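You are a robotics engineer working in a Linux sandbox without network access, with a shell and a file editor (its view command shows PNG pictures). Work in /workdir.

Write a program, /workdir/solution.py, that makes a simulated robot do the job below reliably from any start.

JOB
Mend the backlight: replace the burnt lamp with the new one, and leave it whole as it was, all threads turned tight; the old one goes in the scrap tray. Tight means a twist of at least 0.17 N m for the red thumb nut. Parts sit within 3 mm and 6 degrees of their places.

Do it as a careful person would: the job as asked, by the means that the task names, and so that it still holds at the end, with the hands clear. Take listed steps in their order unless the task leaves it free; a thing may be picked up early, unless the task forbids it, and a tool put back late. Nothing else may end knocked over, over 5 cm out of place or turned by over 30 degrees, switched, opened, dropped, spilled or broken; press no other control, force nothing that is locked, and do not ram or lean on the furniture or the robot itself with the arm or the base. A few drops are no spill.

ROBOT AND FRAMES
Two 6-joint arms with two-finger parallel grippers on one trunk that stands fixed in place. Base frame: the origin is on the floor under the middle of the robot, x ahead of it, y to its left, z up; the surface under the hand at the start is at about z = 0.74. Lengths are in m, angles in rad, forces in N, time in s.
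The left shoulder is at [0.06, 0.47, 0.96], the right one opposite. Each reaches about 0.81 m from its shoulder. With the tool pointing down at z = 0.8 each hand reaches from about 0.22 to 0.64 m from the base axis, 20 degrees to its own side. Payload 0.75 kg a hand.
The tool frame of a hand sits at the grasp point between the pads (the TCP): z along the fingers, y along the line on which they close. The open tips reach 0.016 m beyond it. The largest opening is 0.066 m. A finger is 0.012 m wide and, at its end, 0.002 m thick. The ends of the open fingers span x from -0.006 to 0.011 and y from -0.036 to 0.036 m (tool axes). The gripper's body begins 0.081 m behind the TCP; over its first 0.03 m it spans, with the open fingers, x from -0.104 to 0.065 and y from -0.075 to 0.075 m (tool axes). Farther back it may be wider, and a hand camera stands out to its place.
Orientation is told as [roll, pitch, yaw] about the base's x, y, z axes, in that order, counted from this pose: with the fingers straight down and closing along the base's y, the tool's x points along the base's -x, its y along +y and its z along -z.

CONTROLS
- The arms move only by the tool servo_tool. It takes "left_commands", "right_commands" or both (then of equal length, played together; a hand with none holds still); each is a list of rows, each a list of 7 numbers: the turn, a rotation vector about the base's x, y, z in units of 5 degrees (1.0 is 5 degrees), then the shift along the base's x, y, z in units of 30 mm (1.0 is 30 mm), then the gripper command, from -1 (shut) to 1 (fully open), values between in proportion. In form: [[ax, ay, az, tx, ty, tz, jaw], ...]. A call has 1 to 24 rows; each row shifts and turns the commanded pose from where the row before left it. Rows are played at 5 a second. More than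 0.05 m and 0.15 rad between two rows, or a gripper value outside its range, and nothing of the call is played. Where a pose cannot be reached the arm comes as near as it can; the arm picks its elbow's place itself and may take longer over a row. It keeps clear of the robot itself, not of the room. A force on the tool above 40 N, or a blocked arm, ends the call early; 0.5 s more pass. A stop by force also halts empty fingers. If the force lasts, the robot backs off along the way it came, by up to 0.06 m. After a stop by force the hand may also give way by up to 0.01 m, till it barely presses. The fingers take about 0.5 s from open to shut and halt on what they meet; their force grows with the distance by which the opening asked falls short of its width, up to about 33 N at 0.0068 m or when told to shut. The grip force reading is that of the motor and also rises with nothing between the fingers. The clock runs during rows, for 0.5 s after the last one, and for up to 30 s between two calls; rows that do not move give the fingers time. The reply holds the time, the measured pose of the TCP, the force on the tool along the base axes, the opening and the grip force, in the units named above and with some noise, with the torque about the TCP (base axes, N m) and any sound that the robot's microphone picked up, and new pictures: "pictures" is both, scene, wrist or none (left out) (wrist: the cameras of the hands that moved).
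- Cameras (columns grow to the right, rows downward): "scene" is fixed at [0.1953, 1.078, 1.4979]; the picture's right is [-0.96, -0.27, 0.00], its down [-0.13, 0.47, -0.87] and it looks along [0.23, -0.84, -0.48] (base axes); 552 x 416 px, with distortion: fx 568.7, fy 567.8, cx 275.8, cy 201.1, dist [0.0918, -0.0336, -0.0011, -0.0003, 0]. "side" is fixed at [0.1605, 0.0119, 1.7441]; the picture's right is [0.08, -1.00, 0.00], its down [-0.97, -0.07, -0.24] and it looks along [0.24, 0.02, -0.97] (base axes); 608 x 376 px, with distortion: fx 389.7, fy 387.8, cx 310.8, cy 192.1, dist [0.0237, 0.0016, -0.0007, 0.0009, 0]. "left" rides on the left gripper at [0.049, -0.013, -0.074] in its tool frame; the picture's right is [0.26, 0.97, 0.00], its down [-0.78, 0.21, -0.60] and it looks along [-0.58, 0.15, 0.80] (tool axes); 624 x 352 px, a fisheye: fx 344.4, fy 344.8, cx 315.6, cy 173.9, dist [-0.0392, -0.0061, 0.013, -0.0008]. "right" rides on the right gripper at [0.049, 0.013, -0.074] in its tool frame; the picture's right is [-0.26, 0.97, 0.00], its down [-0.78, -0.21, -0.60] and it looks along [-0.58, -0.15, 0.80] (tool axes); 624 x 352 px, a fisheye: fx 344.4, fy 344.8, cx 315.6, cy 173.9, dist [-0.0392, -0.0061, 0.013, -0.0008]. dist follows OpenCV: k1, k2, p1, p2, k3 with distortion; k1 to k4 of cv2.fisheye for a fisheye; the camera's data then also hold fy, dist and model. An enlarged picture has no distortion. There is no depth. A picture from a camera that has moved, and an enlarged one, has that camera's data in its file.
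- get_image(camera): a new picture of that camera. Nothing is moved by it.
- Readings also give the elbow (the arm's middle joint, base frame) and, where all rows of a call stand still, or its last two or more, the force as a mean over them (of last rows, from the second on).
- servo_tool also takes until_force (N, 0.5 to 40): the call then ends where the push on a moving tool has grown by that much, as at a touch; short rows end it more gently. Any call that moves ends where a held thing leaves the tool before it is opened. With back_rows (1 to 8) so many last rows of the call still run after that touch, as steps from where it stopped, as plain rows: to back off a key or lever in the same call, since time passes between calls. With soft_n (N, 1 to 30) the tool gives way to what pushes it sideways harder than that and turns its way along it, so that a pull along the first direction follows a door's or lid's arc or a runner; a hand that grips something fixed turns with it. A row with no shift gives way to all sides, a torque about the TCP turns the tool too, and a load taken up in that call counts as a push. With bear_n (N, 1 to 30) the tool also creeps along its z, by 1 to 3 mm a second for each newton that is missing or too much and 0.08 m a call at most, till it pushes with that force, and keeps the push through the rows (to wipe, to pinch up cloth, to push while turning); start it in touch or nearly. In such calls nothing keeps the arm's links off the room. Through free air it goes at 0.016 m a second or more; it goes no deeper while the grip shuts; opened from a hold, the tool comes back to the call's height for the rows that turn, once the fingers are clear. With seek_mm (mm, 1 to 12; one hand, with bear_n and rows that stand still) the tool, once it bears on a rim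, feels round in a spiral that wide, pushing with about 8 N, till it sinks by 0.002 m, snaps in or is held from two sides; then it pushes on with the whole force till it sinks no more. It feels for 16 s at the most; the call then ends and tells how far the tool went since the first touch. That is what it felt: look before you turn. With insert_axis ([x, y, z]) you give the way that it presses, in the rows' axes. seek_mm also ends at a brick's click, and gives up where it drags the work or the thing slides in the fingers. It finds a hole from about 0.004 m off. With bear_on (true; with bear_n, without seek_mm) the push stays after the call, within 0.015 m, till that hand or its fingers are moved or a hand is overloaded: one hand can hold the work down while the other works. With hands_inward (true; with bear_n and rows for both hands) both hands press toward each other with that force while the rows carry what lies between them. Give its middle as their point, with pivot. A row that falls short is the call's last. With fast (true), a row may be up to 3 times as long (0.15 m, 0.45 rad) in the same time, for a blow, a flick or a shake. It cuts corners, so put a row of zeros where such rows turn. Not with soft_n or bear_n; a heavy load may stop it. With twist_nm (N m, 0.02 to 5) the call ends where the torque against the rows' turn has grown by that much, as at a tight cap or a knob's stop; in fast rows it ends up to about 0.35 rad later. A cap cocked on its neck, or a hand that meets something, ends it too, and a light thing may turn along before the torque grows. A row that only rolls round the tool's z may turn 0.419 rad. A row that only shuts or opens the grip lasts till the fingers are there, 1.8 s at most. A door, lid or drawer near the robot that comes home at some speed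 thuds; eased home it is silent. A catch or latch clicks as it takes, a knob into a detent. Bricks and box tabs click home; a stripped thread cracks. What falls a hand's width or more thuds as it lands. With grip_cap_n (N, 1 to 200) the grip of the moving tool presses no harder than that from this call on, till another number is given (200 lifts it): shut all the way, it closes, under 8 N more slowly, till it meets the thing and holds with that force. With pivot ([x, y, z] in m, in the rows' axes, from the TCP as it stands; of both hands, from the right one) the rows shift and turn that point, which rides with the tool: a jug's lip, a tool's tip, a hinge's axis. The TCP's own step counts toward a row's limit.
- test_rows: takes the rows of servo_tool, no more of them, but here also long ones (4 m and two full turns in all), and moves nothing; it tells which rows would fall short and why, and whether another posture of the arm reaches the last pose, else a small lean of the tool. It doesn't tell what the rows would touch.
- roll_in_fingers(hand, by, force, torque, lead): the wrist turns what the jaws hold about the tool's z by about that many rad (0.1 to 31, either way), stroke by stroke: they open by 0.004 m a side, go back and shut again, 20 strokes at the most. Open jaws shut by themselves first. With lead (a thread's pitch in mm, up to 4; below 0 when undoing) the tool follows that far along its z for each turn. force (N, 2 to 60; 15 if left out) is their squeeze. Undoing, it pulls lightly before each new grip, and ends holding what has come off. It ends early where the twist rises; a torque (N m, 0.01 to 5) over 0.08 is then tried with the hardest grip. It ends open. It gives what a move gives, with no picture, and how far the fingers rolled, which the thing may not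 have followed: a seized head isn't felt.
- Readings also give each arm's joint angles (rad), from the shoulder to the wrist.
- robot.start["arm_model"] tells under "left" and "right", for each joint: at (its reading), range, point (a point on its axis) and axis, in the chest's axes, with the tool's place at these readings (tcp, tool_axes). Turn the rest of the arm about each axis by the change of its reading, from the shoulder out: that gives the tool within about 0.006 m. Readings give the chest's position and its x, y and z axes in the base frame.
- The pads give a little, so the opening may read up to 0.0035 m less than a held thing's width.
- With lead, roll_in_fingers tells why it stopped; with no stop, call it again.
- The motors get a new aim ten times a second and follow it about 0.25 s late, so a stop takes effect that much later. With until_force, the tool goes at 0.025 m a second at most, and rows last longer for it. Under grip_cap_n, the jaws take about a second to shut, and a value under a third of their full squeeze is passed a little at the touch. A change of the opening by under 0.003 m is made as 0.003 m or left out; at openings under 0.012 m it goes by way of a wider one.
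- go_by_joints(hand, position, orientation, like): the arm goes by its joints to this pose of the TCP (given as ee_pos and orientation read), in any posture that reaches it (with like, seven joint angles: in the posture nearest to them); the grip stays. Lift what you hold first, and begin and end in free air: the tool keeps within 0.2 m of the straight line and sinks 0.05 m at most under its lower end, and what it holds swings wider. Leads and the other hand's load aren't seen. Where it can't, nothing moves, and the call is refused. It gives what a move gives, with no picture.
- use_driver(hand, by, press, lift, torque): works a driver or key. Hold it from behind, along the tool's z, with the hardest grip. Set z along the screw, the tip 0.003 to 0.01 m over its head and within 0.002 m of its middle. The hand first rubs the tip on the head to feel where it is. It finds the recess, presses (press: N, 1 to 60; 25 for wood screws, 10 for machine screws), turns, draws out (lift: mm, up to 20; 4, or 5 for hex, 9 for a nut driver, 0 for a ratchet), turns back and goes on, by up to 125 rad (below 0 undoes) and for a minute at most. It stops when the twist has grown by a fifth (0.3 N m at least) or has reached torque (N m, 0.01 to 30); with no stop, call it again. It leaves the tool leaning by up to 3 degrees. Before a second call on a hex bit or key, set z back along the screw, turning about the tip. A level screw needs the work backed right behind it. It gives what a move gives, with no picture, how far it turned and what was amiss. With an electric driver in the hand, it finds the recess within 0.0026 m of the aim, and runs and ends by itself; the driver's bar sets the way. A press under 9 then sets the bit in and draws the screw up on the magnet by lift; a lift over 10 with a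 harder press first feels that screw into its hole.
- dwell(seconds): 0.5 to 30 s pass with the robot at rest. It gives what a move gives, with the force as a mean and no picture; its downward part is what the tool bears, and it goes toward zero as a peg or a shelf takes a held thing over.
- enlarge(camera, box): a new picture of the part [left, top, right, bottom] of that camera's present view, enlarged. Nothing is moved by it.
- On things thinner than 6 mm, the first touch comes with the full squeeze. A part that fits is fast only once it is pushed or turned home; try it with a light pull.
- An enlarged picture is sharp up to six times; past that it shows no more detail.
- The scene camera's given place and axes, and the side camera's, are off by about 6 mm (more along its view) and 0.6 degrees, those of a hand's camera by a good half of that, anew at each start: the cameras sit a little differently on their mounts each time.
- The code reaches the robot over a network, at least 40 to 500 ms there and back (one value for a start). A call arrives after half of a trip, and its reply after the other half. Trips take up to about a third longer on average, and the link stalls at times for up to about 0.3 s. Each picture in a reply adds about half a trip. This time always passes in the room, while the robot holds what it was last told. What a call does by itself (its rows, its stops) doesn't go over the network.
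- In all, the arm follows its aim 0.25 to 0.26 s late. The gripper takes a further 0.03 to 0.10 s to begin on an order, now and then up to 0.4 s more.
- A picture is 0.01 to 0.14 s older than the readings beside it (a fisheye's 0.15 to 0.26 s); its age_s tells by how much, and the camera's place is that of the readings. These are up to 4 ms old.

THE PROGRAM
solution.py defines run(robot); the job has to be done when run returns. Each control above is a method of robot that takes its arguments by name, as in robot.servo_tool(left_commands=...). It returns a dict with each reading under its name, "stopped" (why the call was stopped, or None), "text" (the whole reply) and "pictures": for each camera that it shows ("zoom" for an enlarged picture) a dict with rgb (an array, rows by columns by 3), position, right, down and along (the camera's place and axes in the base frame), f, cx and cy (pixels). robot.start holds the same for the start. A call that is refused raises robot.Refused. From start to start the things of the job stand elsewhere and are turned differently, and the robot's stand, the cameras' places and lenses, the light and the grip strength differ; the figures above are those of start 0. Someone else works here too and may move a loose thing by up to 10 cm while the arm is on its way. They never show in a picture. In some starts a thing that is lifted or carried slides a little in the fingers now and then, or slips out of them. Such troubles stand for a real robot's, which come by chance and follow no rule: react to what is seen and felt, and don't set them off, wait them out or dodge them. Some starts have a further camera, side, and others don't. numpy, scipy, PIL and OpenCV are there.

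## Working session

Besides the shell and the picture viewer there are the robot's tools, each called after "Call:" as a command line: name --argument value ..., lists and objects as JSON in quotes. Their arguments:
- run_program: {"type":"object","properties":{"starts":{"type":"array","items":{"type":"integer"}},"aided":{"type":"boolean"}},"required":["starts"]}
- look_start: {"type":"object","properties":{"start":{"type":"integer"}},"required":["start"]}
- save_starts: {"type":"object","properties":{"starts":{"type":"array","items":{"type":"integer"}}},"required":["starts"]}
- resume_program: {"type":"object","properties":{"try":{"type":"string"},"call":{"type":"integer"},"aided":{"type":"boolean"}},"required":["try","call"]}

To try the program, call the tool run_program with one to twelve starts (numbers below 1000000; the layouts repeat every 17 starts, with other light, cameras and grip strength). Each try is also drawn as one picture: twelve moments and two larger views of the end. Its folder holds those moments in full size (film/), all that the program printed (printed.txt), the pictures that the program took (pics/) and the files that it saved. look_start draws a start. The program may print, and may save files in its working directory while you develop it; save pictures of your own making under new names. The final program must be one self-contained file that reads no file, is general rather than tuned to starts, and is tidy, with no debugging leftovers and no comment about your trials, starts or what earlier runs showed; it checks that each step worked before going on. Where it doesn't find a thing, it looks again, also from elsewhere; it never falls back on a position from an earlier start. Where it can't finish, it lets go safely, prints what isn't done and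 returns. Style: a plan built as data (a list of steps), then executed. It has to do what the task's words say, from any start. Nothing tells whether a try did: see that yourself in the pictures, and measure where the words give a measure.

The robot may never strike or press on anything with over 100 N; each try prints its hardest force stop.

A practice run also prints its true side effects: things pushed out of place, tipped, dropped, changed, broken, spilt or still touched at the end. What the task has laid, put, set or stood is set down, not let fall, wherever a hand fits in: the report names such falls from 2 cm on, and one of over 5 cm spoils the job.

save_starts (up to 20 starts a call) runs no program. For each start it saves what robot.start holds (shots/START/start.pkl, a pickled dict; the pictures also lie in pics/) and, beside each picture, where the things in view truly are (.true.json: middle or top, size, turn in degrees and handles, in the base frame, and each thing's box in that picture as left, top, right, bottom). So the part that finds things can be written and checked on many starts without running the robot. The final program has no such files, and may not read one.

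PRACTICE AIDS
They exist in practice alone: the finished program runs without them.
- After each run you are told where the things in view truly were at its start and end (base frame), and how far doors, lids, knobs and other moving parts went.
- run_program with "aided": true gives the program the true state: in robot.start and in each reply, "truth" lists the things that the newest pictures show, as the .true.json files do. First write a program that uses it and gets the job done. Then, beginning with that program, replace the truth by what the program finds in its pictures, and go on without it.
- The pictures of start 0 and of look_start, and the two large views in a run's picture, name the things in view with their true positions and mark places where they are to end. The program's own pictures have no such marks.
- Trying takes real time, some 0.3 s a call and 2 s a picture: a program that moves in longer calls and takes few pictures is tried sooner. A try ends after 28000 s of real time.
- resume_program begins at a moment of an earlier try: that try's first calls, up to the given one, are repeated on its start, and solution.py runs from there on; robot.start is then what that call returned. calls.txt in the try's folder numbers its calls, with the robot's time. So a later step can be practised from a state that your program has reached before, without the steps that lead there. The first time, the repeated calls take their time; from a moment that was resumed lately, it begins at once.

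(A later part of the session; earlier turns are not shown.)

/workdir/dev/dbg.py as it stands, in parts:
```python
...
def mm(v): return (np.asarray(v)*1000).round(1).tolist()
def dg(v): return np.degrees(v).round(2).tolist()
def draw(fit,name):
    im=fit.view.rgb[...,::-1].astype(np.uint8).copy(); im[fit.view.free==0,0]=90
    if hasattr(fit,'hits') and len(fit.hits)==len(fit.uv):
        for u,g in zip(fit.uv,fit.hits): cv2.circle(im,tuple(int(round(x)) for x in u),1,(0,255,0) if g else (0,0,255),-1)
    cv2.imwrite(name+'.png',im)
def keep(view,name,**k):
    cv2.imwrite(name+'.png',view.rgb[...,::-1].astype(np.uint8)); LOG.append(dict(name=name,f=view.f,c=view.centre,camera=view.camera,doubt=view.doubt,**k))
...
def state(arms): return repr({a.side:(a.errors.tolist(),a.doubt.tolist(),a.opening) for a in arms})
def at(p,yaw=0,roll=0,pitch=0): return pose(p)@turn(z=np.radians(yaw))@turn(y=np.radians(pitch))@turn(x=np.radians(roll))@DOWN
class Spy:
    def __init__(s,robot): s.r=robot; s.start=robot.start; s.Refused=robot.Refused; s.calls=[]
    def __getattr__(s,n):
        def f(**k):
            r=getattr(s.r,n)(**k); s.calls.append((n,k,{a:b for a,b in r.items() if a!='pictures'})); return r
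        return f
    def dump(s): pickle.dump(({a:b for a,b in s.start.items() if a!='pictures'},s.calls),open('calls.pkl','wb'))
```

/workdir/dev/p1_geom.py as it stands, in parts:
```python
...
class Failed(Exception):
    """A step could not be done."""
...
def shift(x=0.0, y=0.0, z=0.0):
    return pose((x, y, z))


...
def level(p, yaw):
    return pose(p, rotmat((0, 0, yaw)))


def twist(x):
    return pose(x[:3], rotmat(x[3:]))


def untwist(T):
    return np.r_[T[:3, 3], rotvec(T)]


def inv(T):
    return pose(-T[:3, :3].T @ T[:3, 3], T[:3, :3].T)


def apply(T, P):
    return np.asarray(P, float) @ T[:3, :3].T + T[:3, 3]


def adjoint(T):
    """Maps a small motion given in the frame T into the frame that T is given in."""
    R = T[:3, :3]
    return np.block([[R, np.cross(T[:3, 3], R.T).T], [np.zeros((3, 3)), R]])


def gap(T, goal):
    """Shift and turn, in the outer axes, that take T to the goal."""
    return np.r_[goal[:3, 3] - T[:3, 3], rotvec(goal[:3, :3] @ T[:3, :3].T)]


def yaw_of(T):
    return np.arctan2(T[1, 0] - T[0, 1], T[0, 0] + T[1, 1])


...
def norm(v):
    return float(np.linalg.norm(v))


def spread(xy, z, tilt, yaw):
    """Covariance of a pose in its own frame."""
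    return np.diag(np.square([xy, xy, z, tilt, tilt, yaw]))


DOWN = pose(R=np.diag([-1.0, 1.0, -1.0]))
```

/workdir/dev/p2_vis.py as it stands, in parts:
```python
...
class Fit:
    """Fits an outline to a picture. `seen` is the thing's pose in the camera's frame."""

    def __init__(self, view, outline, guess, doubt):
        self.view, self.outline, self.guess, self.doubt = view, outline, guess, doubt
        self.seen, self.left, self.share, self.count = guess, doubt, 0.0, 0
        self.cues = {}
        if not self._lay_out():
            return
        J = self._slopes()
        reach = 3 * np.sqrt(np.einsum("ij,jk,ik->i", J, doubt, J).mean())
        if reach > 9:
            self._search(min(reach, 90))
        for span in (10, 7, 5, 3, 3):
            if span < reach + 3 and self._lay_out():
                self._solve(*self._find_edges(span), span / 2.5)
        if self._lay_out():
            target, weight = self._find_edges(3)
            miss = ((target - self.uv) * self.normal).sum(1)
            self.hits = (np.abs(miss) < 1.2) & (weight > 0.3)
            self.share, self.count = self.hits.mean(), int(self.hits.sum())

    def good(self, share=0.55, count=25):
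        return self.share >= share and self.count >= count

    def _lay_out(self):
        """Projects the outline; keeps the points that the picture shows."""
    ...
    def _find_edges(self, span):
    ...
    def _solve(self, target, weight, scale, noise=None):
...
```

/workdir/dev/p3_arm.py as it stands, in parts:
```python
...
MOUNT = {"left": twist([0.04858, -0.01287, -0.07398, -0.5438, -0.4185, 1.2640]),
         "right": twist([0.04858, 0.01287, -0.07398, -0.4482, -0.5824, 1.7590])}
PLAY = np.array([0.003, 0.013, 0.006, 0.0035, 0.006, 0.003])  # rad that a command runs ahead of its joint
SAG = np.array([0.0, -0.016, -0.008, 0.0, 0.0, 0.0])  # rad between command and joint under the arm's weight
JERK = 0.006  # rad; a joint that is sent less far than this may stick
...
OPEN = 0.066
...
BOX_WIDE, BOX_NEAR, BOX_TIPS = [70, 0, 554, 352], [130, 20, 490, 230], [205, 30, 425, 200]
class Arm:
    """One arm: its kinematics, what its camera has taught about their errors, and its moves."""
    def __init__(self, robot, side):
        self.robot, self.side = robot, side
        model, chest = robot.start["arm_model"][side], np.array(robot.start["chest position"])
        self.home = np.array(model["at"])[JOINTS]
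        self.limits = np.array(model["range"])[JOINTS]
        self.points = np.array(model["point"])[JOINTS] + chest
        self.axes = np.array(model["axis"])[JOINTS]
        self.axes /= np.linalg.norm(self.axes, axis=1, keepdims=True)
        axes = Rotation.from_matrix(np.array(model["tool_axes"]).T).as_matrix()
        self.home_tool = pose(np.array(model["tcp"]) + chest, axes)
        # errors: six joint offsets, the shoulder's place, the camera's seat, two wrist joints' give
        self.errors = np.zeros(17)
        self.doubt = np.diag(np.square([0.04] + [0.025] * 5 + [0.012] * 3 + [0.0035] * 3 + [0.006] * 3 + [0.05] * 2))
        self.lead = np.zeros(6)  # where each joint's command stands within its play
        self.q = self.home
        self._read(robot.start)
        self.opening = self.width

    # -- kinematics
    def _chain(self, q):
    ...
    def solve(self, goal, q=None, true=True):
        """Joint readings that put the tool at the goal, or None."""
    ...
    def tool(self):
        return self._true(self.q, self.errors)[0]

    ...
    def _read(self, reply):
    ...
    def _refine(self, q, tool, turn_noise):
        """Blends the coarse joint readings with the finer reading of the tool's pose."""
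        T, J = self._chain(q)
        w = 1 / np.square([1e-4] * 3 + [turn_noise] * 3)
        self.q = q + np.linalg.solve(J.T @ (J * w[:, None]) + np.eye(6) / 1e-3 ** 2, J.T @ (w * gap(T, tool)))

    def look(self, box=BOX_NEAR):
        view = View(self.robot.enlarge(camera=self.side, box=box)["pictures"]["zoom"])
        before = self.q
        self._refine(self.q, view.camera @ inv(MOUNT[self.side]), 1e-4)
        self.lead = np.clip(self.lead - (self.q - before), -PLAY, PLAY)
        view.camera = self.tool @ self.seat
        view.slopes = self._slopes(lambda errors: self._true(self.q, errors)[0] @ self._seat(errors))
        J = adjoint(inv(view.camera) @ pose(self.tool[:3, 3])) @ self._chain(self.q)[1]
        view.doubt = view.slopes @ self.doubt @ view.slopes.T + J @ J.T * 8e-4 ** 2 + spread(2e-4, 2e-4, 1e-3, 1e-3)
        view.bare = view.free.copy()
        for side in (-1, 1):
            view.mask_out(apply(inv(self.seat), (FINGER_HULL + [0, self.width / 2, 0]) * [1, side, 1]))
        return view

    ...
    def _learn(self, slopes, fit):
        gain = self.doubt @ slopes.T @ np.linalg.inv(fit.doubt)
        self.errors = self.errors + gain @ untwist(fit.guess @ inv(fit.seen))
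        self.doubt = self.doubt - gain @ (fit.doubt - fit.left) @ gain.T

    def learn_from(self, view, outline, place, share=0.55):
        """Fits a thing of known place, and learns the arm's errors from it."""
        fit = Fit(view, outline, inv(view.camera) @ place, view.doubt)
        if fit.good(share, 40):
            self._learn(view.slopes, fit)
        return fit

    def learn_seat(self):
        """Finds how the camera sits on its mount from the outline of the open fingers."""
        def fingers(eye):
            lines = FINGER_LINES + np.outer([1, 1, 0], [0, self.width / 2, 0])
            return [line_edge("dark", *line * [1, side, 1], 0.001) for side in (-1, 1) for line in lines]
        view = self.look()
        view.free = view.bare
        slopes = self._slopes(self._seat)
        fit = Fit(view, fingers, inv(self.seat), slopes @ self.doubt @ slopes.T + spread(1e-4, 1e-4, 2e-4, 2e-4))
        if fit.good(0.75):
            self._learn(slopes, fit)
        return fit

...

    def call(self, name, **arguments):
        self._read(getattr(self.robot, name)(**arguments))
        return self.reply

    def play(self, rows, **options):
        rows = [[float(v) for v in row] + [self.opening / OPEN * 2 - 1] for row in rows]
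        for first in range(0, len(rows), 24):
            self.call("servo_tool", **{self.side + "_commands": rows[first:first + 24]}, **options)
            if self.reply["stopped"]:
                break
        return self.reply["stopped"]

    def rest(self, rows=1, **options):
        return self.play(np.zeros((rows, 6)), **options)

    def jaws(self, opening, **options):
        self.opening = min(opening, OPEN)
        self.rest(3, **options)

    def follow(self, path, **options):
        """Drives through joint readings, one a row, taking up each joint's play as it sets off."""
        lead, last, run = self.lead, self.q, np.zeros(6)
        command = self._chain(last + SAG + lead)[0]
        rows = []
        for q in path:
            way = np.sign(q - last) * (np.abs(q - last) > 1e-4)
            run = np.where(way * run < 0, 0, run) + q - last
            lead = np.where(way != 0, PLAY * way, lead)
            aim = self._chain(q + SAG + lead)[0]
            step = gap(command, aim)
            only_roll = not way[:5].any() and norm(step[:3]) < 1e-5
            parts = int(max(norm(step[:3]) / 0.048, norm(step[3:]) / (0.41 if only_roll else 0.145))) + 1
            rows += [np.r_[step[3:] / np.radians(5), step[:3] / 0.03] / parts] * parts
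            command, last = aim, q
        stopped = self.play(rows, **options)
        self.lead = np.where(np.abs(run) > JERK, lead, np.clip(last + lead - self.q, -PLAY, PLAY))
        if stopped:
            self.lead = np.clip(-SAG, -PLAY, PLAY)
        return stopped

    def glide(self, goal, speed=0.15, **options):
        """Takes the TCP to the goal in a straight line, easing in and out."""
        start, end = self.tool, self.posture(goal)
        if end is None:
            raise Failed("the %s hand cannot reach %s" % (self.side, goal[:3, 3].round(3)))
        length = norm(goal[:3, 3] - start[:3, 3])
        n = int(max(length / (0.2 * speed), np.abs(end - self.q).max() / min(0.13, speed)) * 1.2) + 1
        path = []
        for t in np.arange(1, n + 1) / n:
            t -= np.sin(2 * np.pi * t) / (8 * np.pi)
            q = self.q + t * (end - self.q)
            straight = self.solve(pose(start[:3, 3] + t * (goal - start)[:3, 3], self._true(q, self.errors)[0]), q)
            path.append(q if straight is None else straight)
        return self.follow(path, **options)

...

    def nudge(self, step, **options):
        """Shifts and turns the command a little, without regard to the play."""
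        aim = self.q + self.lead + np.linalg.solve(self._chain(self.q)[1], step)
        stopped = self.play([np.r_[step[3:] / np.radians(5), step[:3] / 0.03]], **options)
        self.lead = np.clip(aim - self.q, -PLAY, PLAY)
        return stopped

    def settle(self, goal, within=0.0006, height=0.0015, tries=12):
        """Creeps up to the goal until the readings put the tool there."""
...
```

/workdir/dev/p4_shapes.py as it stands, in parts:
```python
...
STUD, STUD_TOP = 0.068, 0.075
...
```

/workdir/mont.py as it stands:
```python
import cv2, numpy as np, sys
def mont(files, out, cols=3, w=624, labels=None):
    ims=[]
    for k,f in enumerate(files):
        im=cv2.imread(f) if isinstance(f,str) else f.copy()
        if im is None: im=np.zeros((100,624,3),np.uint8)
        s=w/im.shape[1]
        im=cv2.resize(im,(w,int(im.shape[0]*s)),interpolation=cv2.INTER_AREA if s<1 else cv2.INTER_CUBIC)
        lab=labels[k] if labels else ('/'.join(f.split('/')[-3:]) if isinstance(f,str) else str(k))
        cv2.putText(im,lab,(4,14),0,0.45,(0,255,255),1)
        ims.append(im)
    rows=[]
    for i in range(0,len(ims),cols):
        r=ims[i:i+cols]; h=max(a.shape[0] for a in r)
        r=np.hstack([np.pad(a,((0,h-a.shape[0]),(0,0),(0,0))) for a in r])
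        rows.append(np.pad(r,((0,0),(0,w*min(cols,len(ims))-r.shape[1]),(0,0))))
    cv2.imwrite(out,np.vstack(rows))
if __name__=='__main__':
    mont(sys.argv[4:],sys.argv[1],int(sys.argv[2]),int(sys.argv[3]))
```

```bash
cd /workdir && python3 - <<'EOF'
s=open('dev/p3_arm.py').read()
s=s.replace("PLAY = np.array([0.003, 0.013, 0.006, 0.0035, 0.006, 0.003])","PLAY = np.array([0.003, 0.015, 0.004, 0.002, 0.004, 0.003])")
s=s.replace('''        self.lead = np.zeros(6)  # where each joint's command stands within its play
        self.q = self.home
        self._read(robot.start)
''','''        self.q = self.home
        self._read(robot.start)
        self.aim = self.q  # the command, as the readings at which it would hold the joints without friction
''')
s=s.replace('''        before = self.q
        self._refine(self.q, view.camera @ inv(MOUNT[self.side]), 1e-4)
        self.lead = np.clip(self.lead - (self.q - before), -PLAY, PLAY)
''','''        self._refine(self.q, view.camera @ inv(MOUNT[self.side]), 1e-4)
''')
a=s.index('    def learn_from(self'); b=s.index('    def learn_seat(self')
s=s[:a]+'''    def locate(self, view, outline, place, doubt, share=0.55, count=30, rough=0.0):
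        """Fits a thing near a place. What the thing's own doubt does not explain is learnt as the arm's error."""
        guess = inv(view.camera) @ place
        doubt = adjoint(guess) @ doubt @ adjoint(guess).T
        fit = Fit(view, outline, guess, view.doubt + doubt, rough)
        fit.place = None
        if fit.good(share, count):
            fit.place = view.camera @ twist(doubt @ np.linalg.solve(fit.doubt, untwist(fit.seen @ inv(guess)))) @ guess
            self._learn(view.slopes, fit)
        return fit

'''+s[b:]
a=s.index('    def call(self'); b=s.index('    def glide(self')
s=s[:a]+'''    def play(self, rows, **options):
        rows = [[float(v) for v in row] + [self.opening / OPEN * 2 - 1] for row in rows]
        for first in range(0, len(rows), 24):
            self._read(self.robot.servo_tool(**{self.side + "_commands": rows[first:first + 24]}, **options))
            if self.reply["stopped"]:
                self.aim = self.q - SAG
                break
        return self.reply["stopped"]

    def rest(self, rows=1, **options):
        return self.play(np.zeros((rows, 6)), **options)

    def jaws(self, opening, **options):
        self.opening = min(opening, OPEN)
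        self.rest(3, **options)

    def drive(self, aims, **options):
        """Takes the command through these aims, one a row."""
        rows = []
        for aim in aims:
            step = gap(self._chain(self.aim + SAG)[0], self._chain(aim + SAG)[0])
            longest = 0.145 if (aim - self.aim)[:5].any() else 0.41
            parts = int(max(norm(step[:3]) / 0.048, norm(step[3:]) / longest)) + 1
            rows += [np.r_[step[3:] / np.radians(5), step[:3] / 0.03] / parts] * parts
            self.aim = aim
        return self.play(rows, **options)

    def follow(self, path, **options):
        """Drives through joint readings in free air, taking up each joint's play as it sets off."""
        lead, last, run, aims = np.clip(self.aim - self.q, -PLAY, PLAY), self.q, np.zeros(6), []
        for q in path:
            way = np.sign(q - last) * (np.abs(q - last) > 3e-4)
            run = np.where(way * run < 0, 0, run) + q - last
            lead, last = np.where(way != 0, PLAY * way, lead), q
            aims.append(q + lead)
        stopped = self.drive(aims, **options)
        if not stopped:
            self.aim = self.aim + 0.5 * (self.q - last) * (np.abs(run) > JERK)
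        return stopped

'''+s[b:]
a=s.index('    def nudge(self')
s=s[:a]+'''    def settle(self, goal, within, height=0.0015, tries=8):
        """Comes up to the goal from above and from one side until the readings put the tool there."""
        for _ in range(tries):
            miss, q = gap(self.tool, goal), self.solve(goal)
            if norm(miss[:2]) < within and abs(miss[2]) < height and norm(miss[3:]) < 0.02:
                return True
            if q is None:
                break
            back = 0.008 * np.where([0, 1, 1, 0, 1, 0], np.sign(np.linalg.solve(self._chain(q)[1], [0, 0, 1, 0, 0, 0])), 1)
            self.follow([q + back, q + back, q + back / 2, q, q])
        return False

    def go(self, goal, within=0.003, speed=0.15):
        if self.glide(goal, speed):
            raise Failed("the %s hand was stopped on its way" % self.side)
        self.settle(goal, within, max(within, 0.0015))

    def relax(self):
        """Puts the command in the middle of the play, so that the arm neither creeps nor pushes."""
        self.drive([self.q])

    def roll(self, to, **options):
        """Rolls the last joint to that reading."""
        n = int(abs(to - self.aim[5]) / 0.4) + 1
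        return self.drive([np.r_[self.aim[:5], q] for q in np.linspace(self.aim[5], to, n + 1)[1:]], **options)

    def nudge(self, step, **options):
        """Shifts and turns the command a little, without regard to the play."""
        return self.drive([self.aim + np.linalg.solve(self._chain(self.aim)[1], step)], **options)
'''
open('dev/p3_arm.py','w').write(s)
s=open('dev/p2_vis.py').read()
s=s.replace("def __init__(self, view, outline, guess, doubt):","def __init__(self, view, outline, guess, doubt, rough=0.0):")
s=s.replace('''        for span in (10, 7, 5, 3, 3):
            if span < reach + 3 and self._lay_out():
                self._solve(*self._find_edges(span), span / 2.5)
        if self._lay_out():
            target, weight = self._find_edges(3)
            miss = ((target - self.uv) * self.normal).sum(1)
            self.hits = (np.abs(miss) < 1.2) & (weight > 0.3)''','''        slack = rough * view.f / max(guess[2, 3], 0.05)
        for span in (10, 7, 5, 3, 3):
            if span < reach + 3 and self._lay_out():
                self._solve(*self._find_edges(span + slack), span / 2.5 + 2 * slack)
        if self._lay_out():
            target, weight = self._find_edges(3 + slack)
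            miss = ((target - self.uv) * self.normal).sum(1)
            self.hits = (np.abs(miss) < 1.2 + slack) & (weight > 0.3)''')
open('dev/p2_vis.py','w').write(s)
s=open('dev/dbg.py').read()
s=s[:s.index('class Spy')]+'''class Spy:
    def __init__(s,robot,n=0): s.r=robot; s.start=robot.start; s.Refused=robot.Refused; s.calls=[]; s.n=n
    def __getattr__(s,n):
        def f(**k):
            r=getattr(s.r,n)(**k); s.n+=1; s.calls.append((n,k,{a:b for a,b in r.items() if a!='pictures'})); return r
        return f
    def dump(s): pickle.dump(({a:b for a,b in s.start.items() if a!='pictures'},s.calls),open('calls.pkl','wb'))
    def truth(s):
        return {t['name']+str(i):t['centre']+[t['yaw'],t['tilt']] for i,t in enumerate(s.calls[-1][2].get('truth',[])) if 'yaw' in t}
def save(robot,tag,arms,**more):
    A={a.side:{k:(v if k!='reply' else {x:y for x,y in v.items() if x!='pictures'}) for k,v in a.__dict__.items() if k!='robot'} for a in arms}
    pickle.dump(dict(n=robot.n,arms=A,**more),open('state_%s.pkl'%tag,'wb')); print('saved',tag,'at call',robot.n)
def restore(robot):
    import base64
    S=pickle.loads(base64.b64decode(STATE)); robot=Spy(robot,S['n']); arms=[]
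    for side in ('left','right'):
        a=Arm.__new__(Arm); a.__dict__.update(S['arms'][side]); a.robot=robot; arms.append(a)
    return robot,arms[0],arms[1],S
'''
open('dev/dbg.py','w').write(s)
EOF
cat > build.sh <<'EOF'
#!/bin/bash
# usage: build.sh experiment.py [state.pkl]
cd /workdir; cat dev/p1_geom.py dev/p2_vis.py dev/p3_arm.py dev/p4_shapes.py dev/dbg.py $1 > solution.py
if [ -n "$2" ]; then echo "STATE='$(base64 -w0 $2)'" >> solution.py; fi
python3 -m py_compile solution.py
EOF
cat > dev/e7.py <<'EOF'
def run(robot):
    robot=Spy(robot)
    L=Arm(robot,'left'); R=Arm(robot,'right')
    B=level([0.475,0.14,0.748],-np.pi/2)
    R.glide(at([0.30,-0.3,0.98]))
    c=B[:3,3]
    k=0
    for p,o in (([-0.04,0,0.2],(0,0,0)),([0,0.04,0.15],(-90,0,0)),([0,0.0,0.15],(60,10,0)),([-0.02,0.04,0.15],(-45,0,10))):
        G=at(c+p,*o); L.glide(G); L.rest()
        if k<1: f=L.learn_seat()
        v=L.look(); f=L.locate(v,whole_outline,B,spread(0,0,0,0)); k+=1
    n=apply(B,[-STUD,0,0.064])
    L.jaws(0.036)
    G=at(n+[0,0,0.05],-30); L.glide(G); L.roll(-2.8); L.rest(); yaw=np.degrees(yaw_of(L.tool@DOWN))
    def go(G):
        k=len(robot.calls); L.go(G,0.0012,0.05); print('go',len(robot.calls)-k,mm(gap(L.tool,G)[:3]),dg(gap(L.tool,G)[3:]))
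    def st(tag): print('  ',tag,'tool',mm(L.tool[:3,3]-n),'w',L.width,'F',L.force,'Tz',L.reply['left_ft_torque'][2],L.reply['stopped'])
    go(at(n+[0,0,0.04],yaw)); go(at(n+[0,0,0.019],yaw)); L.relax(); h=0
    for i in range(22):
        v=L.look(); tr=robot.truth(); f=L.locate(v,whole_outline,B,spread(0.002,0,0,0.02))
        if f.place is not None: B=f.place
        g=L.locate(v,nut_outline,B@shift(-STUD,0,0.064+h),spread(0.0003,0.002,0,0),rough=0.0003)
        if g.place is not None: h=(inv(B)@g.place)[2,3]-0.064
        if i%3==0 or i>10: draw(f,'base%d'%i); draw(g,'nut%d'%i)
        n=apply(B,[-STUD,0,0.064])
        print(i,robot.n,'B',mm(B[:3,3]),dg(yaw_of(B)),round(f.share,2),f.count,'h',mm(h),round(g.share,2),[x for k,x in tr.items() if 'nut' in k or 'base' in k])
        if i in (0,10,12,14): save(robot,'s%d'%i,[L,R],B=B,h=h,yaw=yaw)
        if h>0.0105: break
        G=at(n+[0,0,0.019+h],yaw); miss=gap(L.tool,G)
        if norm(miss[:2])>0.002 or abs(miss[2])>0.002: go(G); L.relax()
        L.jaws(0.0); st('shut')
        if L.width<0.02: break
        if L.roll(2.8): break
        st('turned')
        L.jaws(0.036); L.roll(-2.8); L.nudge(np.r_[0.5*gap(L.tool,G)[:3]+[0,0,0.0007],0,0,0])
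    robot.dump()
EOF
./build.sh dev/e7.py
```

```text
(no output)
```

Call:
run_program --starts '[2]' --aided true

```text
start 2: the program crashed; ended at 32 s after 23 calls; force stops 0; side effects: none; picture: runs/012_start2/film.png
truly, at the start (base frame, m): new lamp middle [0.342, -0.13, 0.753], turned -7.0 degrees; white reflector middle [0.475, 0.14, 0.774], turned -90.0 degrees; blue diffuser frame middle [0.475, 0.14, 0.788], turned -90.0 degrees; opal pane middle [0.475, 0.14, 0.796], turned -90.0 degrees; wooden field frame middle [0.475, 0.14, 0.806], turned -90.0 degrees; red thumb nut middle [0.475, 0.208, 0.819], turned -90.0 degrees; red thumb nut middle [0.475, 0.072, 0.819], turned -90.0 degrees; scrap tray top [0.52, -0.095, 0.752], turned 90.0 degrees; backlight base middle [0.475, 0.14, 0.786], turned -90.0 degrees; repair kit board middle [0.45, 0.14, 0.748], turned -90.0 degrees; scrap tray middle [0.52, -0.095, 0.76], turned -90.0 degrees; backlight leaflet middle [0.748, 0.089, 0.873], turned -81.0 degrees
truly, at the end (base frame, m): new lamp middle [0.342, -0.13, 0.753], turned -7.0 degrees; white reflector middle [0.475, 0.14, 0.774], turned -90.0 degrees; blue diffuser frame middle [0.475, 0.14, 0.788], turned -90.0 degrees; opal pane middle [0.475, 0.14, 0.796], turned -90.0 degrees; wooden field frame middle [0.475, 0.14, 0.806], turned -90.0 degrees; red thumb nut middle [0.475, 0.208, 0.819], turned -90.0 degrees; red thumb nut middle [0.475, 0.072, 0.819], turned -90.0 degrees; scrap tray top [0.52, -0.095, 0.752], turned 90.0 degrees; backlight base middle [0.475, 0.14, 0.786], turned -90.0 degrees; repair kit board middle [0.45, 0.14, 0.748], turned -90.0 degrees; backlight leaflet middle [0.748, 0.089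, 0.873], turned -81.0 degrees; scrap tray middle [0.52, -0.095, 0.76], turned -90.0 degrees; checkered cloth middle [0.779, 0.527, 0.762], its own corners [[0.739, 0.54, 0.741], [0.687, 0.487, 0.772], [0.774, 0.432, 0.741], [0.828, 0.593, 0.746]], 22% lying open
go 1 [-0.6, 0.9, 0.1] [-0.06, -0.12, -0.06]
go 1 [-0.0, 0.5, -0.4] [-0.22, -0.06, 0.32]
Traceback (most recent call last):
  File "solution.py", line 621, in run
    v=L.look(); tr=robot.truth(); f=L.locate(v,whole_outline,B,spread(0.002,0,0,0.02))
                   ~~~~~~~~~~~^^
  File "solution.py", line 592, in truth
    return {t['name']+str(i):t['centre']+[t['yaw'],t['tilt']] for i,t in enumerate(s.calls[-1][2].get('truth',[])) if 'yaw' in t}
                             ~^^^^^^^^^^
KeyError: 'centre'
```

```bash
cd /workdir && cut -c1-230 runs/012_start2/printed.txt
```

```text
go 1 [-0.6, 0.9, 0.1] [-0.06, -0.12, -0.06]
go 1 [-0.0, 0.5, -0.4] [-0.22, -0.06, 0.32]
Traceback (most recent call last):
  File "solution.py", line 621, in run
    v=L.look(); tr=robot.truth(); f=L.locate(v,whole_outline,B,spread(0.002,0,0,0.02))
                   ~~~~~~~~~~~^^
  File "solution.py", line 592, in truth
    return {t['name']+str(i):t['centre']+[t['yaw'],t['tilt']] for i,t in enumerate(s.calls[-1][2].get('truth',[])) if 'yaw' in t}
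                             ~^^^^^^^^^^
KeyError: 'centre'
```

```bash
cd /workdir && sed -i "s/if 'yaw' in t}/if 'centre' in t and 'tilt' in t}/" dev/dbg.py && ./build.sh dev/e7.py
```

```text
(no output)
```

Call:
run_program --starts '[2]' --aided true

```text
start 2: the program ran to its end; ended at 279 s after 161 calls; force stops 0; side effects: none; picture: runs/013_start2/film.png
truly, at the start (base frame, m): new lamp middle [0.342, -0.13, 0.753], turned -7.0 degrees; white reflector middle [0.475, 0.14, 0.774], turned -90.0 degrees; blue diffuser frame middle [0.475, 0.14, 0.788], turned -90.0 degrees; opal pane middle [0.475, 0.14, 0.796], turned -90.0 degrees; wooden field frame middle [0.475, 0.14, 0.806], turned -90.0 degrees; red thumb nut middle [0.475, 0.208, 0.819], turned -90.0 degrees; red thumb nut middle [0.475, 0.072, 0.819], turned -90.0 degrees; scrap tray top [0.52, -0.095, 0.752], turned 90.0 degrees; backlight base middle [0.475, 0.14, 0.786], turned -90.0 degrees; repair kit board middle [0.45, 0.14, 0.748], turned -90.0 degrees; scrap tray middle [0.52, -0.095, 0.76], turned -90.0 degrees; backlight leaflet middle [0.748, 0.089, 0.873], turned -81.0 degrees
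truly, at the end (base frame, m): new lamp middle [0.342, -0.13, 0.753], turned -7.0 degrees; white reflector middle [0.475, 0.14, 0.774], turned -90.0 degrees; blue diffuser frame middle [0.475, 0.14, 0.788], turned -90.0 degrees; opal pane middle [0.475, 0.14, 0.796], turned -90.0 degrees; wooden field frame middle [0.475, 0.14, 0.806], turned -90.0 degrees; red thumb nut middle [0.475, 0.208, 0.825], turned 106.0 degrees; red thumb nut middle [0.475, 0.072, 0.819], turned -90.0 degrees; scrap tray top [0.52, -0.095, 0.752], turned 90.0 degrees; backlight base middle [0.475, 0.14, 0.786], turned -90.0 degrees; repair kit board middle [0.45, 0.14, 0.748], turned -90.0 degrees; backlight leaflet middle [0.748, 0.089, 0.873], turned -81.0 degrees; scrap tray middle [0.52, -0.095, 0.76], turned -90.0 degrees; checkered cloth middle [0.779, 0.527, 0.762], its own corners [[0.739, 0.54, 0.741], [0.687, 0.487, 0.772], [0.774, 0.432, 0.741], [0.828, 0.593, 0.746]], 22% lying open
.0 0.91 111 h 6.6 0.88 [[0.475, 0.208, 0.825, 64.0, 0], [0.475, 0.072, 0.819, -90.0, 0], [0.475, 0.14, 0.786, -90.0, 0]]
saved s14 at call 108
   shut tool [-0.0, 0.2, 27.5] w 0.0233 F [ 2.6 -1.   1.5] Tz -0.03 None
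   turned tool [-0.5, 0.1, 27.5] w 0.0233 F [-4.3  2.9  0.3] Tz -0.03 None
15 114 B [478.1, 139.4, 748.0] -89.99 0.92 110 h 6.6 0.9 [[0.475, 0.208, 0.825, 26.0, 0], [0.475, 0.072, 0.819, -90.0, 0], [0.475, 0.14, 0.786, -90.0, 0]]
   shut tool [0.2, 0.3, 26.8] w 0.023 F [-2.4  0.3  0.3] Tz -0.04 None
   turned tool [-0.7, 0.1, 27.1] w 0.023 F [-0.3  0.   0.6] Tz 0.04 None
16 120 B [477.9, 139.5, 748.0] -90.04 0.91 109 h 6.6 0.87 [[0.475, 0.208, 0.825, -14.0, 0], [0.475, 0.072, 0.819, -90.0, 0], [0.475, 0.14, 0.786, -90.0, 0]]
   shut tool [-0.6, 0.0, 27.0] w 0.0228 F [ 1.7 -1.4  0.1] Tz -0.02 None
   turned tool [-0.4, 0.0, 27.2] w 0.0228 F [-2.7  2.6  1. ] Tz -0.06 None
17 126 B [478.3, 139.4, 748.0] -90.01 0.91 106 h 6.1 0.85 [[0.476, 0.208, 0.825, -53.0, 0], [0.475, 0.072, 0.819, -90.0, 0], [0.475, 0.14, 0.786, -90.0, 0]]
   shut tool [-0.7, -0.0, 26.7] w 0.0233 F [ 2.7 -1.4 -0.4] Tz 0.02 None
   turned tool [-0.5, 0.4, 26.8] w 0.0233 F [-3.9  2.1  0.4] Tz 0.0 None
18 132 B [478.2, 139.4, 748.0] -90.03 0.91 110 h 6.2 0.92 [[0.476, 0.208, 0.825, -91.0, 0], [0.475, 0.072, 0.819, -90.0, 0], [0.475, 0.14, 0.786, -90.0, 0]]
go 3 [-0.0, -0.6, -0.2] [0.07, 0.23, 0.11]
   shut tool [-1.0, -0.1, 25.1] w 0.0228 F [ 4.8 -2.9 -0.1] Tz 0.02 None
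   turned tool [-0.7, 0.0, 25.9] w 0.0228 F [ 2.4 -1.8  0. ] Tz -0.02 None
19 142 B [478.0, 139.5, 748.0] -90.03 0.91 110 h 6.2 0.9 [[0.475, 0.208, 0.825, -136.0, 0], [0.475, 0.072, 0.819, -90.0, 0], [0.475, 0.14, 0.786, -90.0, 0]]
   shut tool [-0.2, -0.2, 26.9] w 0.0228 F [-2.   2.2 -0.6] Tz 0.0 None
   turned tool [-0.3, -0.1, 27.7] w 0.0228 F [-1.8  0.9  0. ] Tz 0.02 None
20 148 B [478.3, 139.4, 748.0] -90.02 0.92 111 h 6.1 0.88 [[0.476, 0.208, 0.825, -176.0, 0], [0.475, 0.072, 0.819, -90.0, 0], [0.475, 0.14, 0.786, -90.0, 0]]
go 1 [1.0, -0.5, 0.8] [-0.19, -0.36, 0.25]
   shut tool [0.3, -0.2, 25.9] w 0.0233 F [-4.3  2.4 -0.5] Tz -0.01 None
   turned tool [-0.5, -0.4, 26.0] w 0.0233 F [ 3.2 -2.6 -0.4] Tz 0.01 None
21 156 B [478.4, 139.3, 748.0] -90.01 0.92 108 h 6.6 0.9 [[0.475, 0.208, 0.825, 145.0, 0], [0.475, 0.072, 0.819, -90.0, 0], [0.475, 0.14, 0.786, -90.0, 0]]
   shut tool [-0.1, 0.3, 25.4] w 0.023 F [ 4.6 -3.2  0.1] Tz -0.03 None
   turned tool [-0.7, 0.1, 26.2] w 0.023 F [-2.1 -0.1 -0.1] Tz 0.02 None
```

```bash
cd /workdir && cut -c1-200 runs/013_start2/printed.txt
```

```text
go 2 [0.5, -0.4, 0.0] [-0.12, 0.12, 0.19]
go 1 [-0.4, 0.8, -0.4] [0.04, 0.09, -0.1]
0 24 B [475.3, 139.7, 748.0] -89.94 0.8 90 h -0.2 0.92 [[0.475, 0.208, 0.819, -90.0, 0], [0.475, 0.072, 0.819, -90.0, 0], [0.475, 0.14, 0.786, -90.0, 0]]
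saved s0 at call 24
   shut tool [1.1, 0.1, 20.7] w 0.0233 F [-0.2  0.7  1.3] Tz 0.06 None
   turned tool [0.6, -0.4, 21.4] w 0.0233 F [ 0.2 -0.1 -0.4] Tz -0.06 None
1 30 B [475.9, 139.8, 748.0] -89.96 0.82 93 h 0.6 0.9 [[0.475, 0.208, 0.82, -131.0, 0], [0.475, 0.072, 0.819, -90.0, 0], [0.475, 0.14, 0.786, -90.0, 0]]
   shut tool [0.1, -0.1, 21.0] w 0.0226 F [-1.1  0.9  0. ] Tz -0.04 None
   turned tool [-0.0, -0.4, 22.0] w 0.0226 F [-3.9  2.1  1.6] Tz -0.03 None
2 36 B [476.2, 139.6, 748.0] -89.95 0.82 92 h 1.5 0.92 [[0.475, 0.208, 0.821, -171.0, 0], [0.475, 0.072, 0.819, -90.0, 0], [0.475, 0.14, 0.786, -90.0, 0]]
   shut tool [0.6, 0.0, 21.5] w 0.0233 F [-1.8  0.2 -0.1] Tz 0.01 None
   turned tool [0.4, -0.6, 22.2] w 0.0233 F [ 2.2 -1.8  3.1] Tz -0.01 None
3 42 B [476.4, 139.6, 748.0] -89.96 0.93 105 h 2.6 0.9 [[0.475, 0.208, 0.822, 149.0, 0], [0.475, 0.072, 0.819, -90.0, 0], [0.475, 0.14, 0.786, -90.0, 0]]
   shut tool [-0.2, 0.2, 21.7] w 0.0233 F [ 3.2 -2.4  1.2] Tz -0.05 None
   turned tool [-0.3, -0.0, 22.4] w 0.0233 F [ 1.1 -0.5  2.3] Tz -0.03 None
4 48 B [476.8, 139.4, 748.0] -89.96 0.91 105 h 3.5 0.9 [[0.475, 0.208, 0.822, 109.0, 0], [0.475, 0.072, 0.819, -90.0, 0], [0.475, 0.14, 0.786, -90.0, 0]]
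   shut tool [-0.8, 0.3, 22.1] w 0.0228 F [-5.3  2.6 -0.2] Tz -0.04 None
   turned tool [-0.5, 0.2, 23.0] w 0.0226 F [-4.8  3.7 -0.1] Tz 0.01 None
5 54 B [476.9, 139.5, 748.0] -89.99 0.93 104 h 4.5 0.9 [[0.475, 0.208, 0.823, 69.0, 0], [0.475, 0.072, 0.819, -90.0, 0], [0.475, 0.14, 0.786, -90.0, 0]]
   shut tool [0.1, 0.0, 23.0] w 0.0233 F [ 3.9 -1.6  0.1] Tz -0.02 None
   turned tool [-0.2, -0.3, 23.5] w 0.0233 F [-2.4  0.6  0.9] Tz -0.07 None
6 60 B [477.1, 139.5, 748.0] -89.98 0.92 107 h 5.5 0.9 [[0.475, 0.208, 0.824, 30.0, 0], [0.475, 0.072, 0.819, -90.0, 0], [0.475, 0.14, 0.786, -90.0, 0]]
   shut tool [-0.1, -0.1, 23.1] w 0.0233 F [ 3.8 -2.  -0.1] Tz -0.01 None
   turned tool [-0.5, -0.2, 23.8] w 0.0233 F [-1.3  0.2  0.1] Tz 0.02 None
7 66 B [477.4, 139.5, 748.0] -89.97 0.93 107 h 6.4 0.88 [[0.475, 0.208, 0.825, -10.0, 0], [0.475, 0.072, 0.819, -90.0, 0], [0.475, 0.14, 0.786, -90.0, 0]]
   shut tool [-0.5, 0.2, 23.8] w 0.0226 F [-3.8  1.6 -0.8] Tz -0.03 None
   turned tool [-0.8, -0.1, 24.0] w 0.0226 F [-3.5  2.1 -0.5] Tz 0.0 None
8 72 B [477.5, 139.4, 748.0] -89.99 0.92 104 h 6.5 0.88 [[0.475, 0.208, 0.825, -51.0, 0], [0.475, 0.072, 0.819, -90.0, 0], [0.475, 0.14, 0.786, -90.0, 0]]
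   shut tool [-0.6, 0.2, 24.0] w 0.023 F [-2.6  1.7  0.6] Tz -0.03 None
   turned tool [-0.7, 0.1, 25.1] w 0.023 F [-0.4 -0.4 -0.2] Tz -0.02 None
9 78 B [477.5, 139.4, 748.0] -89.96 0.91 106 h 6.6 0.88 [[0.475, 0.208, 0.825, -90.0, 0], [0.475, 0.072, 0.819, -90.0, 0], [0.475, 0.14, 0.786, -90.0, 0]]
   shut tool [-0.9, -0.1, 24.9] w 0.023 F [ 1.3 -0.6  0.7] Tz -0.03 None
   turned tool [-1.0, -0.0, 25.8] w 0.023 F [ 0.1 -0.5  0.5] Tz -0.06 None
10 84 B [477.5, 139.3, 748.0] -89.97 0.92 108 h 6.4 0.88 [[0.475, 0.208, 0.825, -133.0, 0], [0.475, 0.072, 0.819, -90.0, 0], [0.475, 0.14, 0.786, -90.0, 0]]
saved s10 at call 84
   shut tool [-0.6, 0.2, 26.4] w 0.0228 F [-3.   1.2 -0.5] Tz 0.0 None
   turned tool [-0.7, -0.2, 26.4] w 0.0228 F [ 0.4 -0.2  0. ] Tz -0.02 None
11 90 B [477.8, 139.4, 748.0] -89.98 0.92 110 h 6.4 0.88 [[0.475, 0.208, 0.825, -173.0, 0], [0.475, 0.072, 0.819, -90.0, 0], [0.475, 0.14, 0.786, -90.0, 0]]
   shut tool [-0.2, 0.3, 26.5] w 0.0233 F [-2.3  1.   0.1] Tz -0.02 None
   turned tool [-0.6, -0.1, 26.3] w 0.0233 F [ 3.3 -3.1 -0.4] Tz -0.02 None
12 96 B [477.7, 139.4, 748.0] -89.97 0.92 107 h 6.8 0.87 [[0.475, 0.208, 0.825, 147.0, 0], [0.475, 0.072, 0.819, -90.0, 0], [0.475, 0.14, 0.786, -90.0, 0]]
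saved s12 at call 96
   shut tool [-0.1, -0.3, 27.4] w 0.023 F [-5.8  3.2  0.2] Tz -0.01 None
   turned tool [0.2, -0.5, 28.3] w 0.023 F [ 1.3 -1.   0.5] Tz 0.01 None
13 102 B [478.0, 139.2, 748.0] -89.99 0.92 109 h 6.0 0.88 [[0.476, 0.208, 0.825, 105.0, 0], [0.475, 0.072, 0.819, -90.0, 0], [0.475, 0.14, 0.786, -90.0, 0]]
   shut tool [0.4, 0.3, 26.8] w 0.0228 F [ 2.2 -1.1 -0.2] Tz 0.0 None
   turned tool [-0.5, 0.0, 27.3] w 0.0228 F [-1.   1.6 -0.2] Tz -0.01 None
14 108 B [477.8, 139.5, 748.0] -90.0 0.91 111 h 6.6 0.88 [[0.475, 0.208, 0.825, 64.0, 0], [0.475, 0.072, 0.819, -90.0, 0], [0.475, 0.14, 0.786, -90.0, 0]]
saved s14 at call 108
   shut tool [-0.0, 0.2, 27.5] w 0.0233 F [ 2.6 -1.   1.5] Tz -0.03 None
   turned tool [-0.5, 0.1, 27.5] w 0.0233 F [-4.3  2.9  0.3] Tz -0.03 None
15 114 B [478.1, 139.4, 748.0] -89.99 0.92 110 h 6.6 0.9 [[0.475, 0.208, 0.825, 26.0, 0], [0.475, 0.072, 0.819, -90.0, 0], [0.475, 0.14, 0.786, -90.0, 0]]
   shut tool [0.2, 0.3, 26.8] w 0.023 F [-2.4  0.3  0.3] Tz -0.04 None
   turned tool [-0.7, 0.1, 27.1] w 0.023 F [-0.3  0.   0.6] Tz 0.04 None
16 120 B [477.9, 139.5, 748.0] -90.04 0.91 109 h 6.6 0.87 [[0.475, 0.208, 0.825, -14.0, 0], [0.475, 0.072, 0.819, -90.0, 0], [0.475, 0.14, 0.786, -90.0, 0]]
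   shut tool [-0.6, 0.0, 27.0] w 0.0228 F [ 1.7 -1.4  0.1] Tz -0.02 None
   turned tool [-0.4, 0.0, 27.2] w 0.0228 F [-2.7  2.6  1. ] Tz -0.06 None
17 126 B [478.3, 139.4, 748.0] -90.01 0.91 106 h 6.1 0.85 [[0.476, 0.208, 0.825, -53.0, 0], [0.475, 0.072, 0.819, -90.0, 0], [0.475, 0.14, 0.786, -90.0, 0]]
   shut tool [-0.7, -0.0, 26.7] w 0.0233 F [ 2.7 -1.4 -0.4] Tz 0.02 None
   turned tool [-0.5, 0.4, 26.8] w 0.0233 F [-3.9  2.1  0.4] Tz 0.0 None
18 132 B [478.2, 139.4, 748.0] -90.03 0.91 110 h 6.2 0.92 [[0.476, 0.208, 0.825, -91.0, 0], [0.475, 0.072, 0.819, -90.0, 0], [0.475, 0.14, 0.786, -90.0, 0]]
go 3 [-0.0, -0.6, -0.2] [0.07, 0.23, 0.11]
   shut tool [-1.0, -0.1, 25.1] w 0.0228 F [ 4.8 -2.9 -0.1] Tz 0.02 None
   turned tool [-0.7, 0.0, 25.9] w 0.0228 F [ 2.4 -1.8  0. ] Tz -0.02 None
19 142 B [478.0, 139.5, 748.0] -90.03 0.91 110 h 6.2 0.9 [[0.475, 0.208, 0.825, -136.0, 0], [0.475, 0.072, 0.819, -90.0, 0], [0.475, 0.14, 0.786, -90.0, 0]]
   shut tool [-0.2, -0.2, 26.9] w 0.0228 F [-2.   2.2 -0.6] Tz 0.0 None
   turned tool [-0.3, -0.1, 27.7] w 0.0228 F [-1.8  0.9  0. ] Tz 0.02 None
20 148 B [478.3, 139.4, 748.0] -90.02 0.92 111 h 6.1 0.88 [[0.476, 0.208, 0.825, -176.0, 0], [0.475, 0.072, 0.819, -90.0, 0], [0.475, 0.14, 0.786, -90.0, 0]]
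go 1 [1.0, -0.5, 0.8] [-0.19, -0.36, 0.25]
   shut tool [0.3, -0.2, 25.9] w 0.0233 F [-4.3  2.4 -0.5] Tz -0.01 None
   turned tool [-0.5, -0.4, 26.0] w 0.0233 F [ 3.2 -2.6 -0.4] Tz 0.01 None
21 156 B [478.4, 139.3, 748.0] -90.01 0.92 108 h 6.6 0.9 [[0.475, 0.208, 0.825, 145.0, 0], [0.475, 0.072, 0.819, -90.0, 0], [0.475, 0.14, 0.786, -90.0, 0]]
   shut tool [-0.1, 0.3, 25.4] w 0.023 F [ 4.6 -3.2  0.1] Tz -0.03 None
   turned tool [-0.7, 0.1, 26.2] w 0.023 F [-2.1 -0.1 -0.1] Tz 0.02 None
```

```bash
cd /workdir && cat > dev/e8.py <<'EOF'
def run(robot):
    robot,L,R,S=restore(robot); B=S['B']; yaw=S['yaw']
    n=apply(B,[-STUD,0,0.064])
    def st(tag): print('  ',tag,'tool',mm(L.tool[:3,3]-n),'w',L.width,'F',L.force,'Tz',L.reply['left_ft_torque'][2],L.reply['stopped'])
    L.jaws(0.0); st('shut'); 
    v=L.look(BOX_TIPS); keep(v,'held0')
    G=L.tool; L.glide(shift(z=0.012)@G,0.02); st('up'); v=L.look(BOX_TIPS); keep(v,'held1'); print(robot.truth())
    L.glide(shift(-0.0,0,0.03)@G,0.03); st('up'); v=L.look(BOX_TIPS); keep(v,'held2',seat=L.seat,B=B); print(robot.truth())
    save(robot,'held',[L,R],B=B,yaw=yaw)
    L.roll(0.0); L.rest(); v=L.look(BOX_TIPS); keep(v,'held3',seat=L.seat,B=B)
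    L.glide(shift(0.02,0,0.0)@L.tool,0.03);  v=L.look(BOX_TIPS); keep(v,'held4',seat=L.seat,B=B); v=L.look([270,60,370,160]); keep(v,'held5',seat=L.seat,B=B)
    dump(); robot.dump()
EOF
./build.sh dev/e8.py runs/013_start2/state_s10.pkl
```

```text
(no output)
```

Call:
resume_program --try "013_start2" --call 84 --aided true

```text
start 2: the program ran to its end; ended at 153 s after 12 calls; force stops 0; side effects: lb nut0 is still touched; picture: runs/014_start2/film.png
truly, at the start (base frame, m): new lamp middle [0.342, -0.13, 0.753], turned -7.0 degrees; white reflector middle [0.475, 0.14, 0.774], turned -90.0 degrees; blue diffuser frame middle [0.475, 0.14, 0.788], turned -90.0 degrees; opal pane middle [0.475, 0.14, 0.796], turned -90.0 degrees; wooden field frame middle [0.475, 0.14, 0.806], turned -90.0 degrees; red thumb nut middle [0.475, 0.208, 0.819], turned -90.0 degrees; red thumb nut middle [0.475, 0.072, 0.819], turned -90.0 degrees; scrap tray top [0.52, -0.095, 0.752], turned 90.0 degrees; backlight base middle [0.475, 0.14, 0.786], turned -90.0 degrees; repair kit board middle [0.45, 0.14, 0.748], turned -90.0 degrees; scrap tray middle [0.52, -0.095, 0.76], turned -90.0 degrees; backlight leaflet middle [0.748, 0.089, 0.873], turned -81.0 degrees
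truly, at the end (base frame, m): new lamp middle [0.342, -0.13, 0.753], turned -7.0 degrees; white reflector middle [0.475, 0.14, 0.774], turned -90.0 degrees; blue diffuser frame middle [0.475, 0.14, 0.788], turned -90.0 degrees; opal pane middle [0.475, 0.14, 0.796], turned -90.0 degrees; wooden field frame middle [0.475, 0.14, 0.806], turned -90.0 degrees; red thumb nut middle [0.496, 0.206, 0.859], turned 27.0 degrees; red thumb nut middle [0.475, 0.072, 0.819], turned -90.0 degrees; scrap tray top [0.52, -0.095, 0.752], turned 90.0 degrees; backlight base middle [0.475, 0.14, 0.786], turned -90.0 degrees; repair kit board middle [0.45, 0.14, 0.748], turned -90.0 degrees; backlight leaflet middle [0.748, 0.089, 0.873], turned -81.0 degrees; scrap tray middle [0.52, -0.095, 0.76], turned -90.0 degrees; checkered cloth middle [0.779, 0.527, 0.762], its own corners [[0.739, 0.54, 0.741], [0.687, 0.487, 0.772], [0.774, 0.432, 0.741], [0.828, 0.593, 0.746]], 22% lying open
   shut tool [-0.7, 0.4, 26.3] w 0.0228 F [-3.3  1.6  0.1] Tz -0.05 None
   up tool [-2.1, 1.3, 37.5] w 0.0228 F [ 3.2 -1.5 -5.1] Tz 0.02 None
{'new lamp0': [0.342, -0.13, 0.753, -7.0, 0], 'white reflector1': [0.475, 0.14, 0.774, -90.0, 0], 'blue diffuser frame2': [0.475, 0.14, 0.788, -90.0, 0], 'opal pane3': [0.475, 0.14, 0.796, -90.0, 0], 'wooden field frame4': [0.475, 0.14, 0.806, -90.0, 0], 'red thumb nut5': [0.474, 0.209, 0.836, -135.0, 1], 'red thumb nut6': [0.475, 0.072, 0.819, -90.0, 0], 'backlight base8': [0.475, 0.14, 0.786, -90.0, 0], 'repair kit board9': [0.45, 0.14, 0.748, -90.0, 0], 'backlight leaflet10': [0.748, 0.089, 0.873, -81.0, 0], 'scrap tray11': [0.52, -0.095, 0.76, -90.0, 0]}
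   up tool [-2.1, 1.3, 56.5] w 0.0228 F [ 2.5 -0.9 -5. ] Tz 0.01 None
{'new lamp0': [0.342, -0.13, 0.753, -7.0, 0], 'white reflector1': [0.475, 0.14, 0.774, -90.0, 0], 'blue diffuser frame2': [0.475, 0.14, 0.788, -90.0, 0], 'opal pane3': [0.475, 0.14, 0.796, -90.0, 0], 'wooden field frame4': [0.475, 0.14, 0.806, -90.0, 0], 'red thumb nut5': [0.474, 0.209, 0.855, -135.0, 1], 'red thumb nut6': [0.475, 0.072, 0.819, -90.0, 0], 'backlight base8': [0.475, 0.14, 0.786, -90.0, 0], 'repair kit board9': [0.45, 0.14, 0.748, -90.0, 0], 'backlight leaflet10': [0.748, 0.089, 0.873, -81.0, 0], 'scrap tray11': [0.52, -0.095, 0.76, -90.0, 0]}
saved held at call 90
```

```bash
cd /workdir && python3 mont.py view/m.png 3 520 runs/014_start2/held*.png; tail -3 runs/014_start2/calls.txt
```

```text
94 152.3 s servo_tool
95 152.4 s enlarge
96 152.6 s enlarge
```

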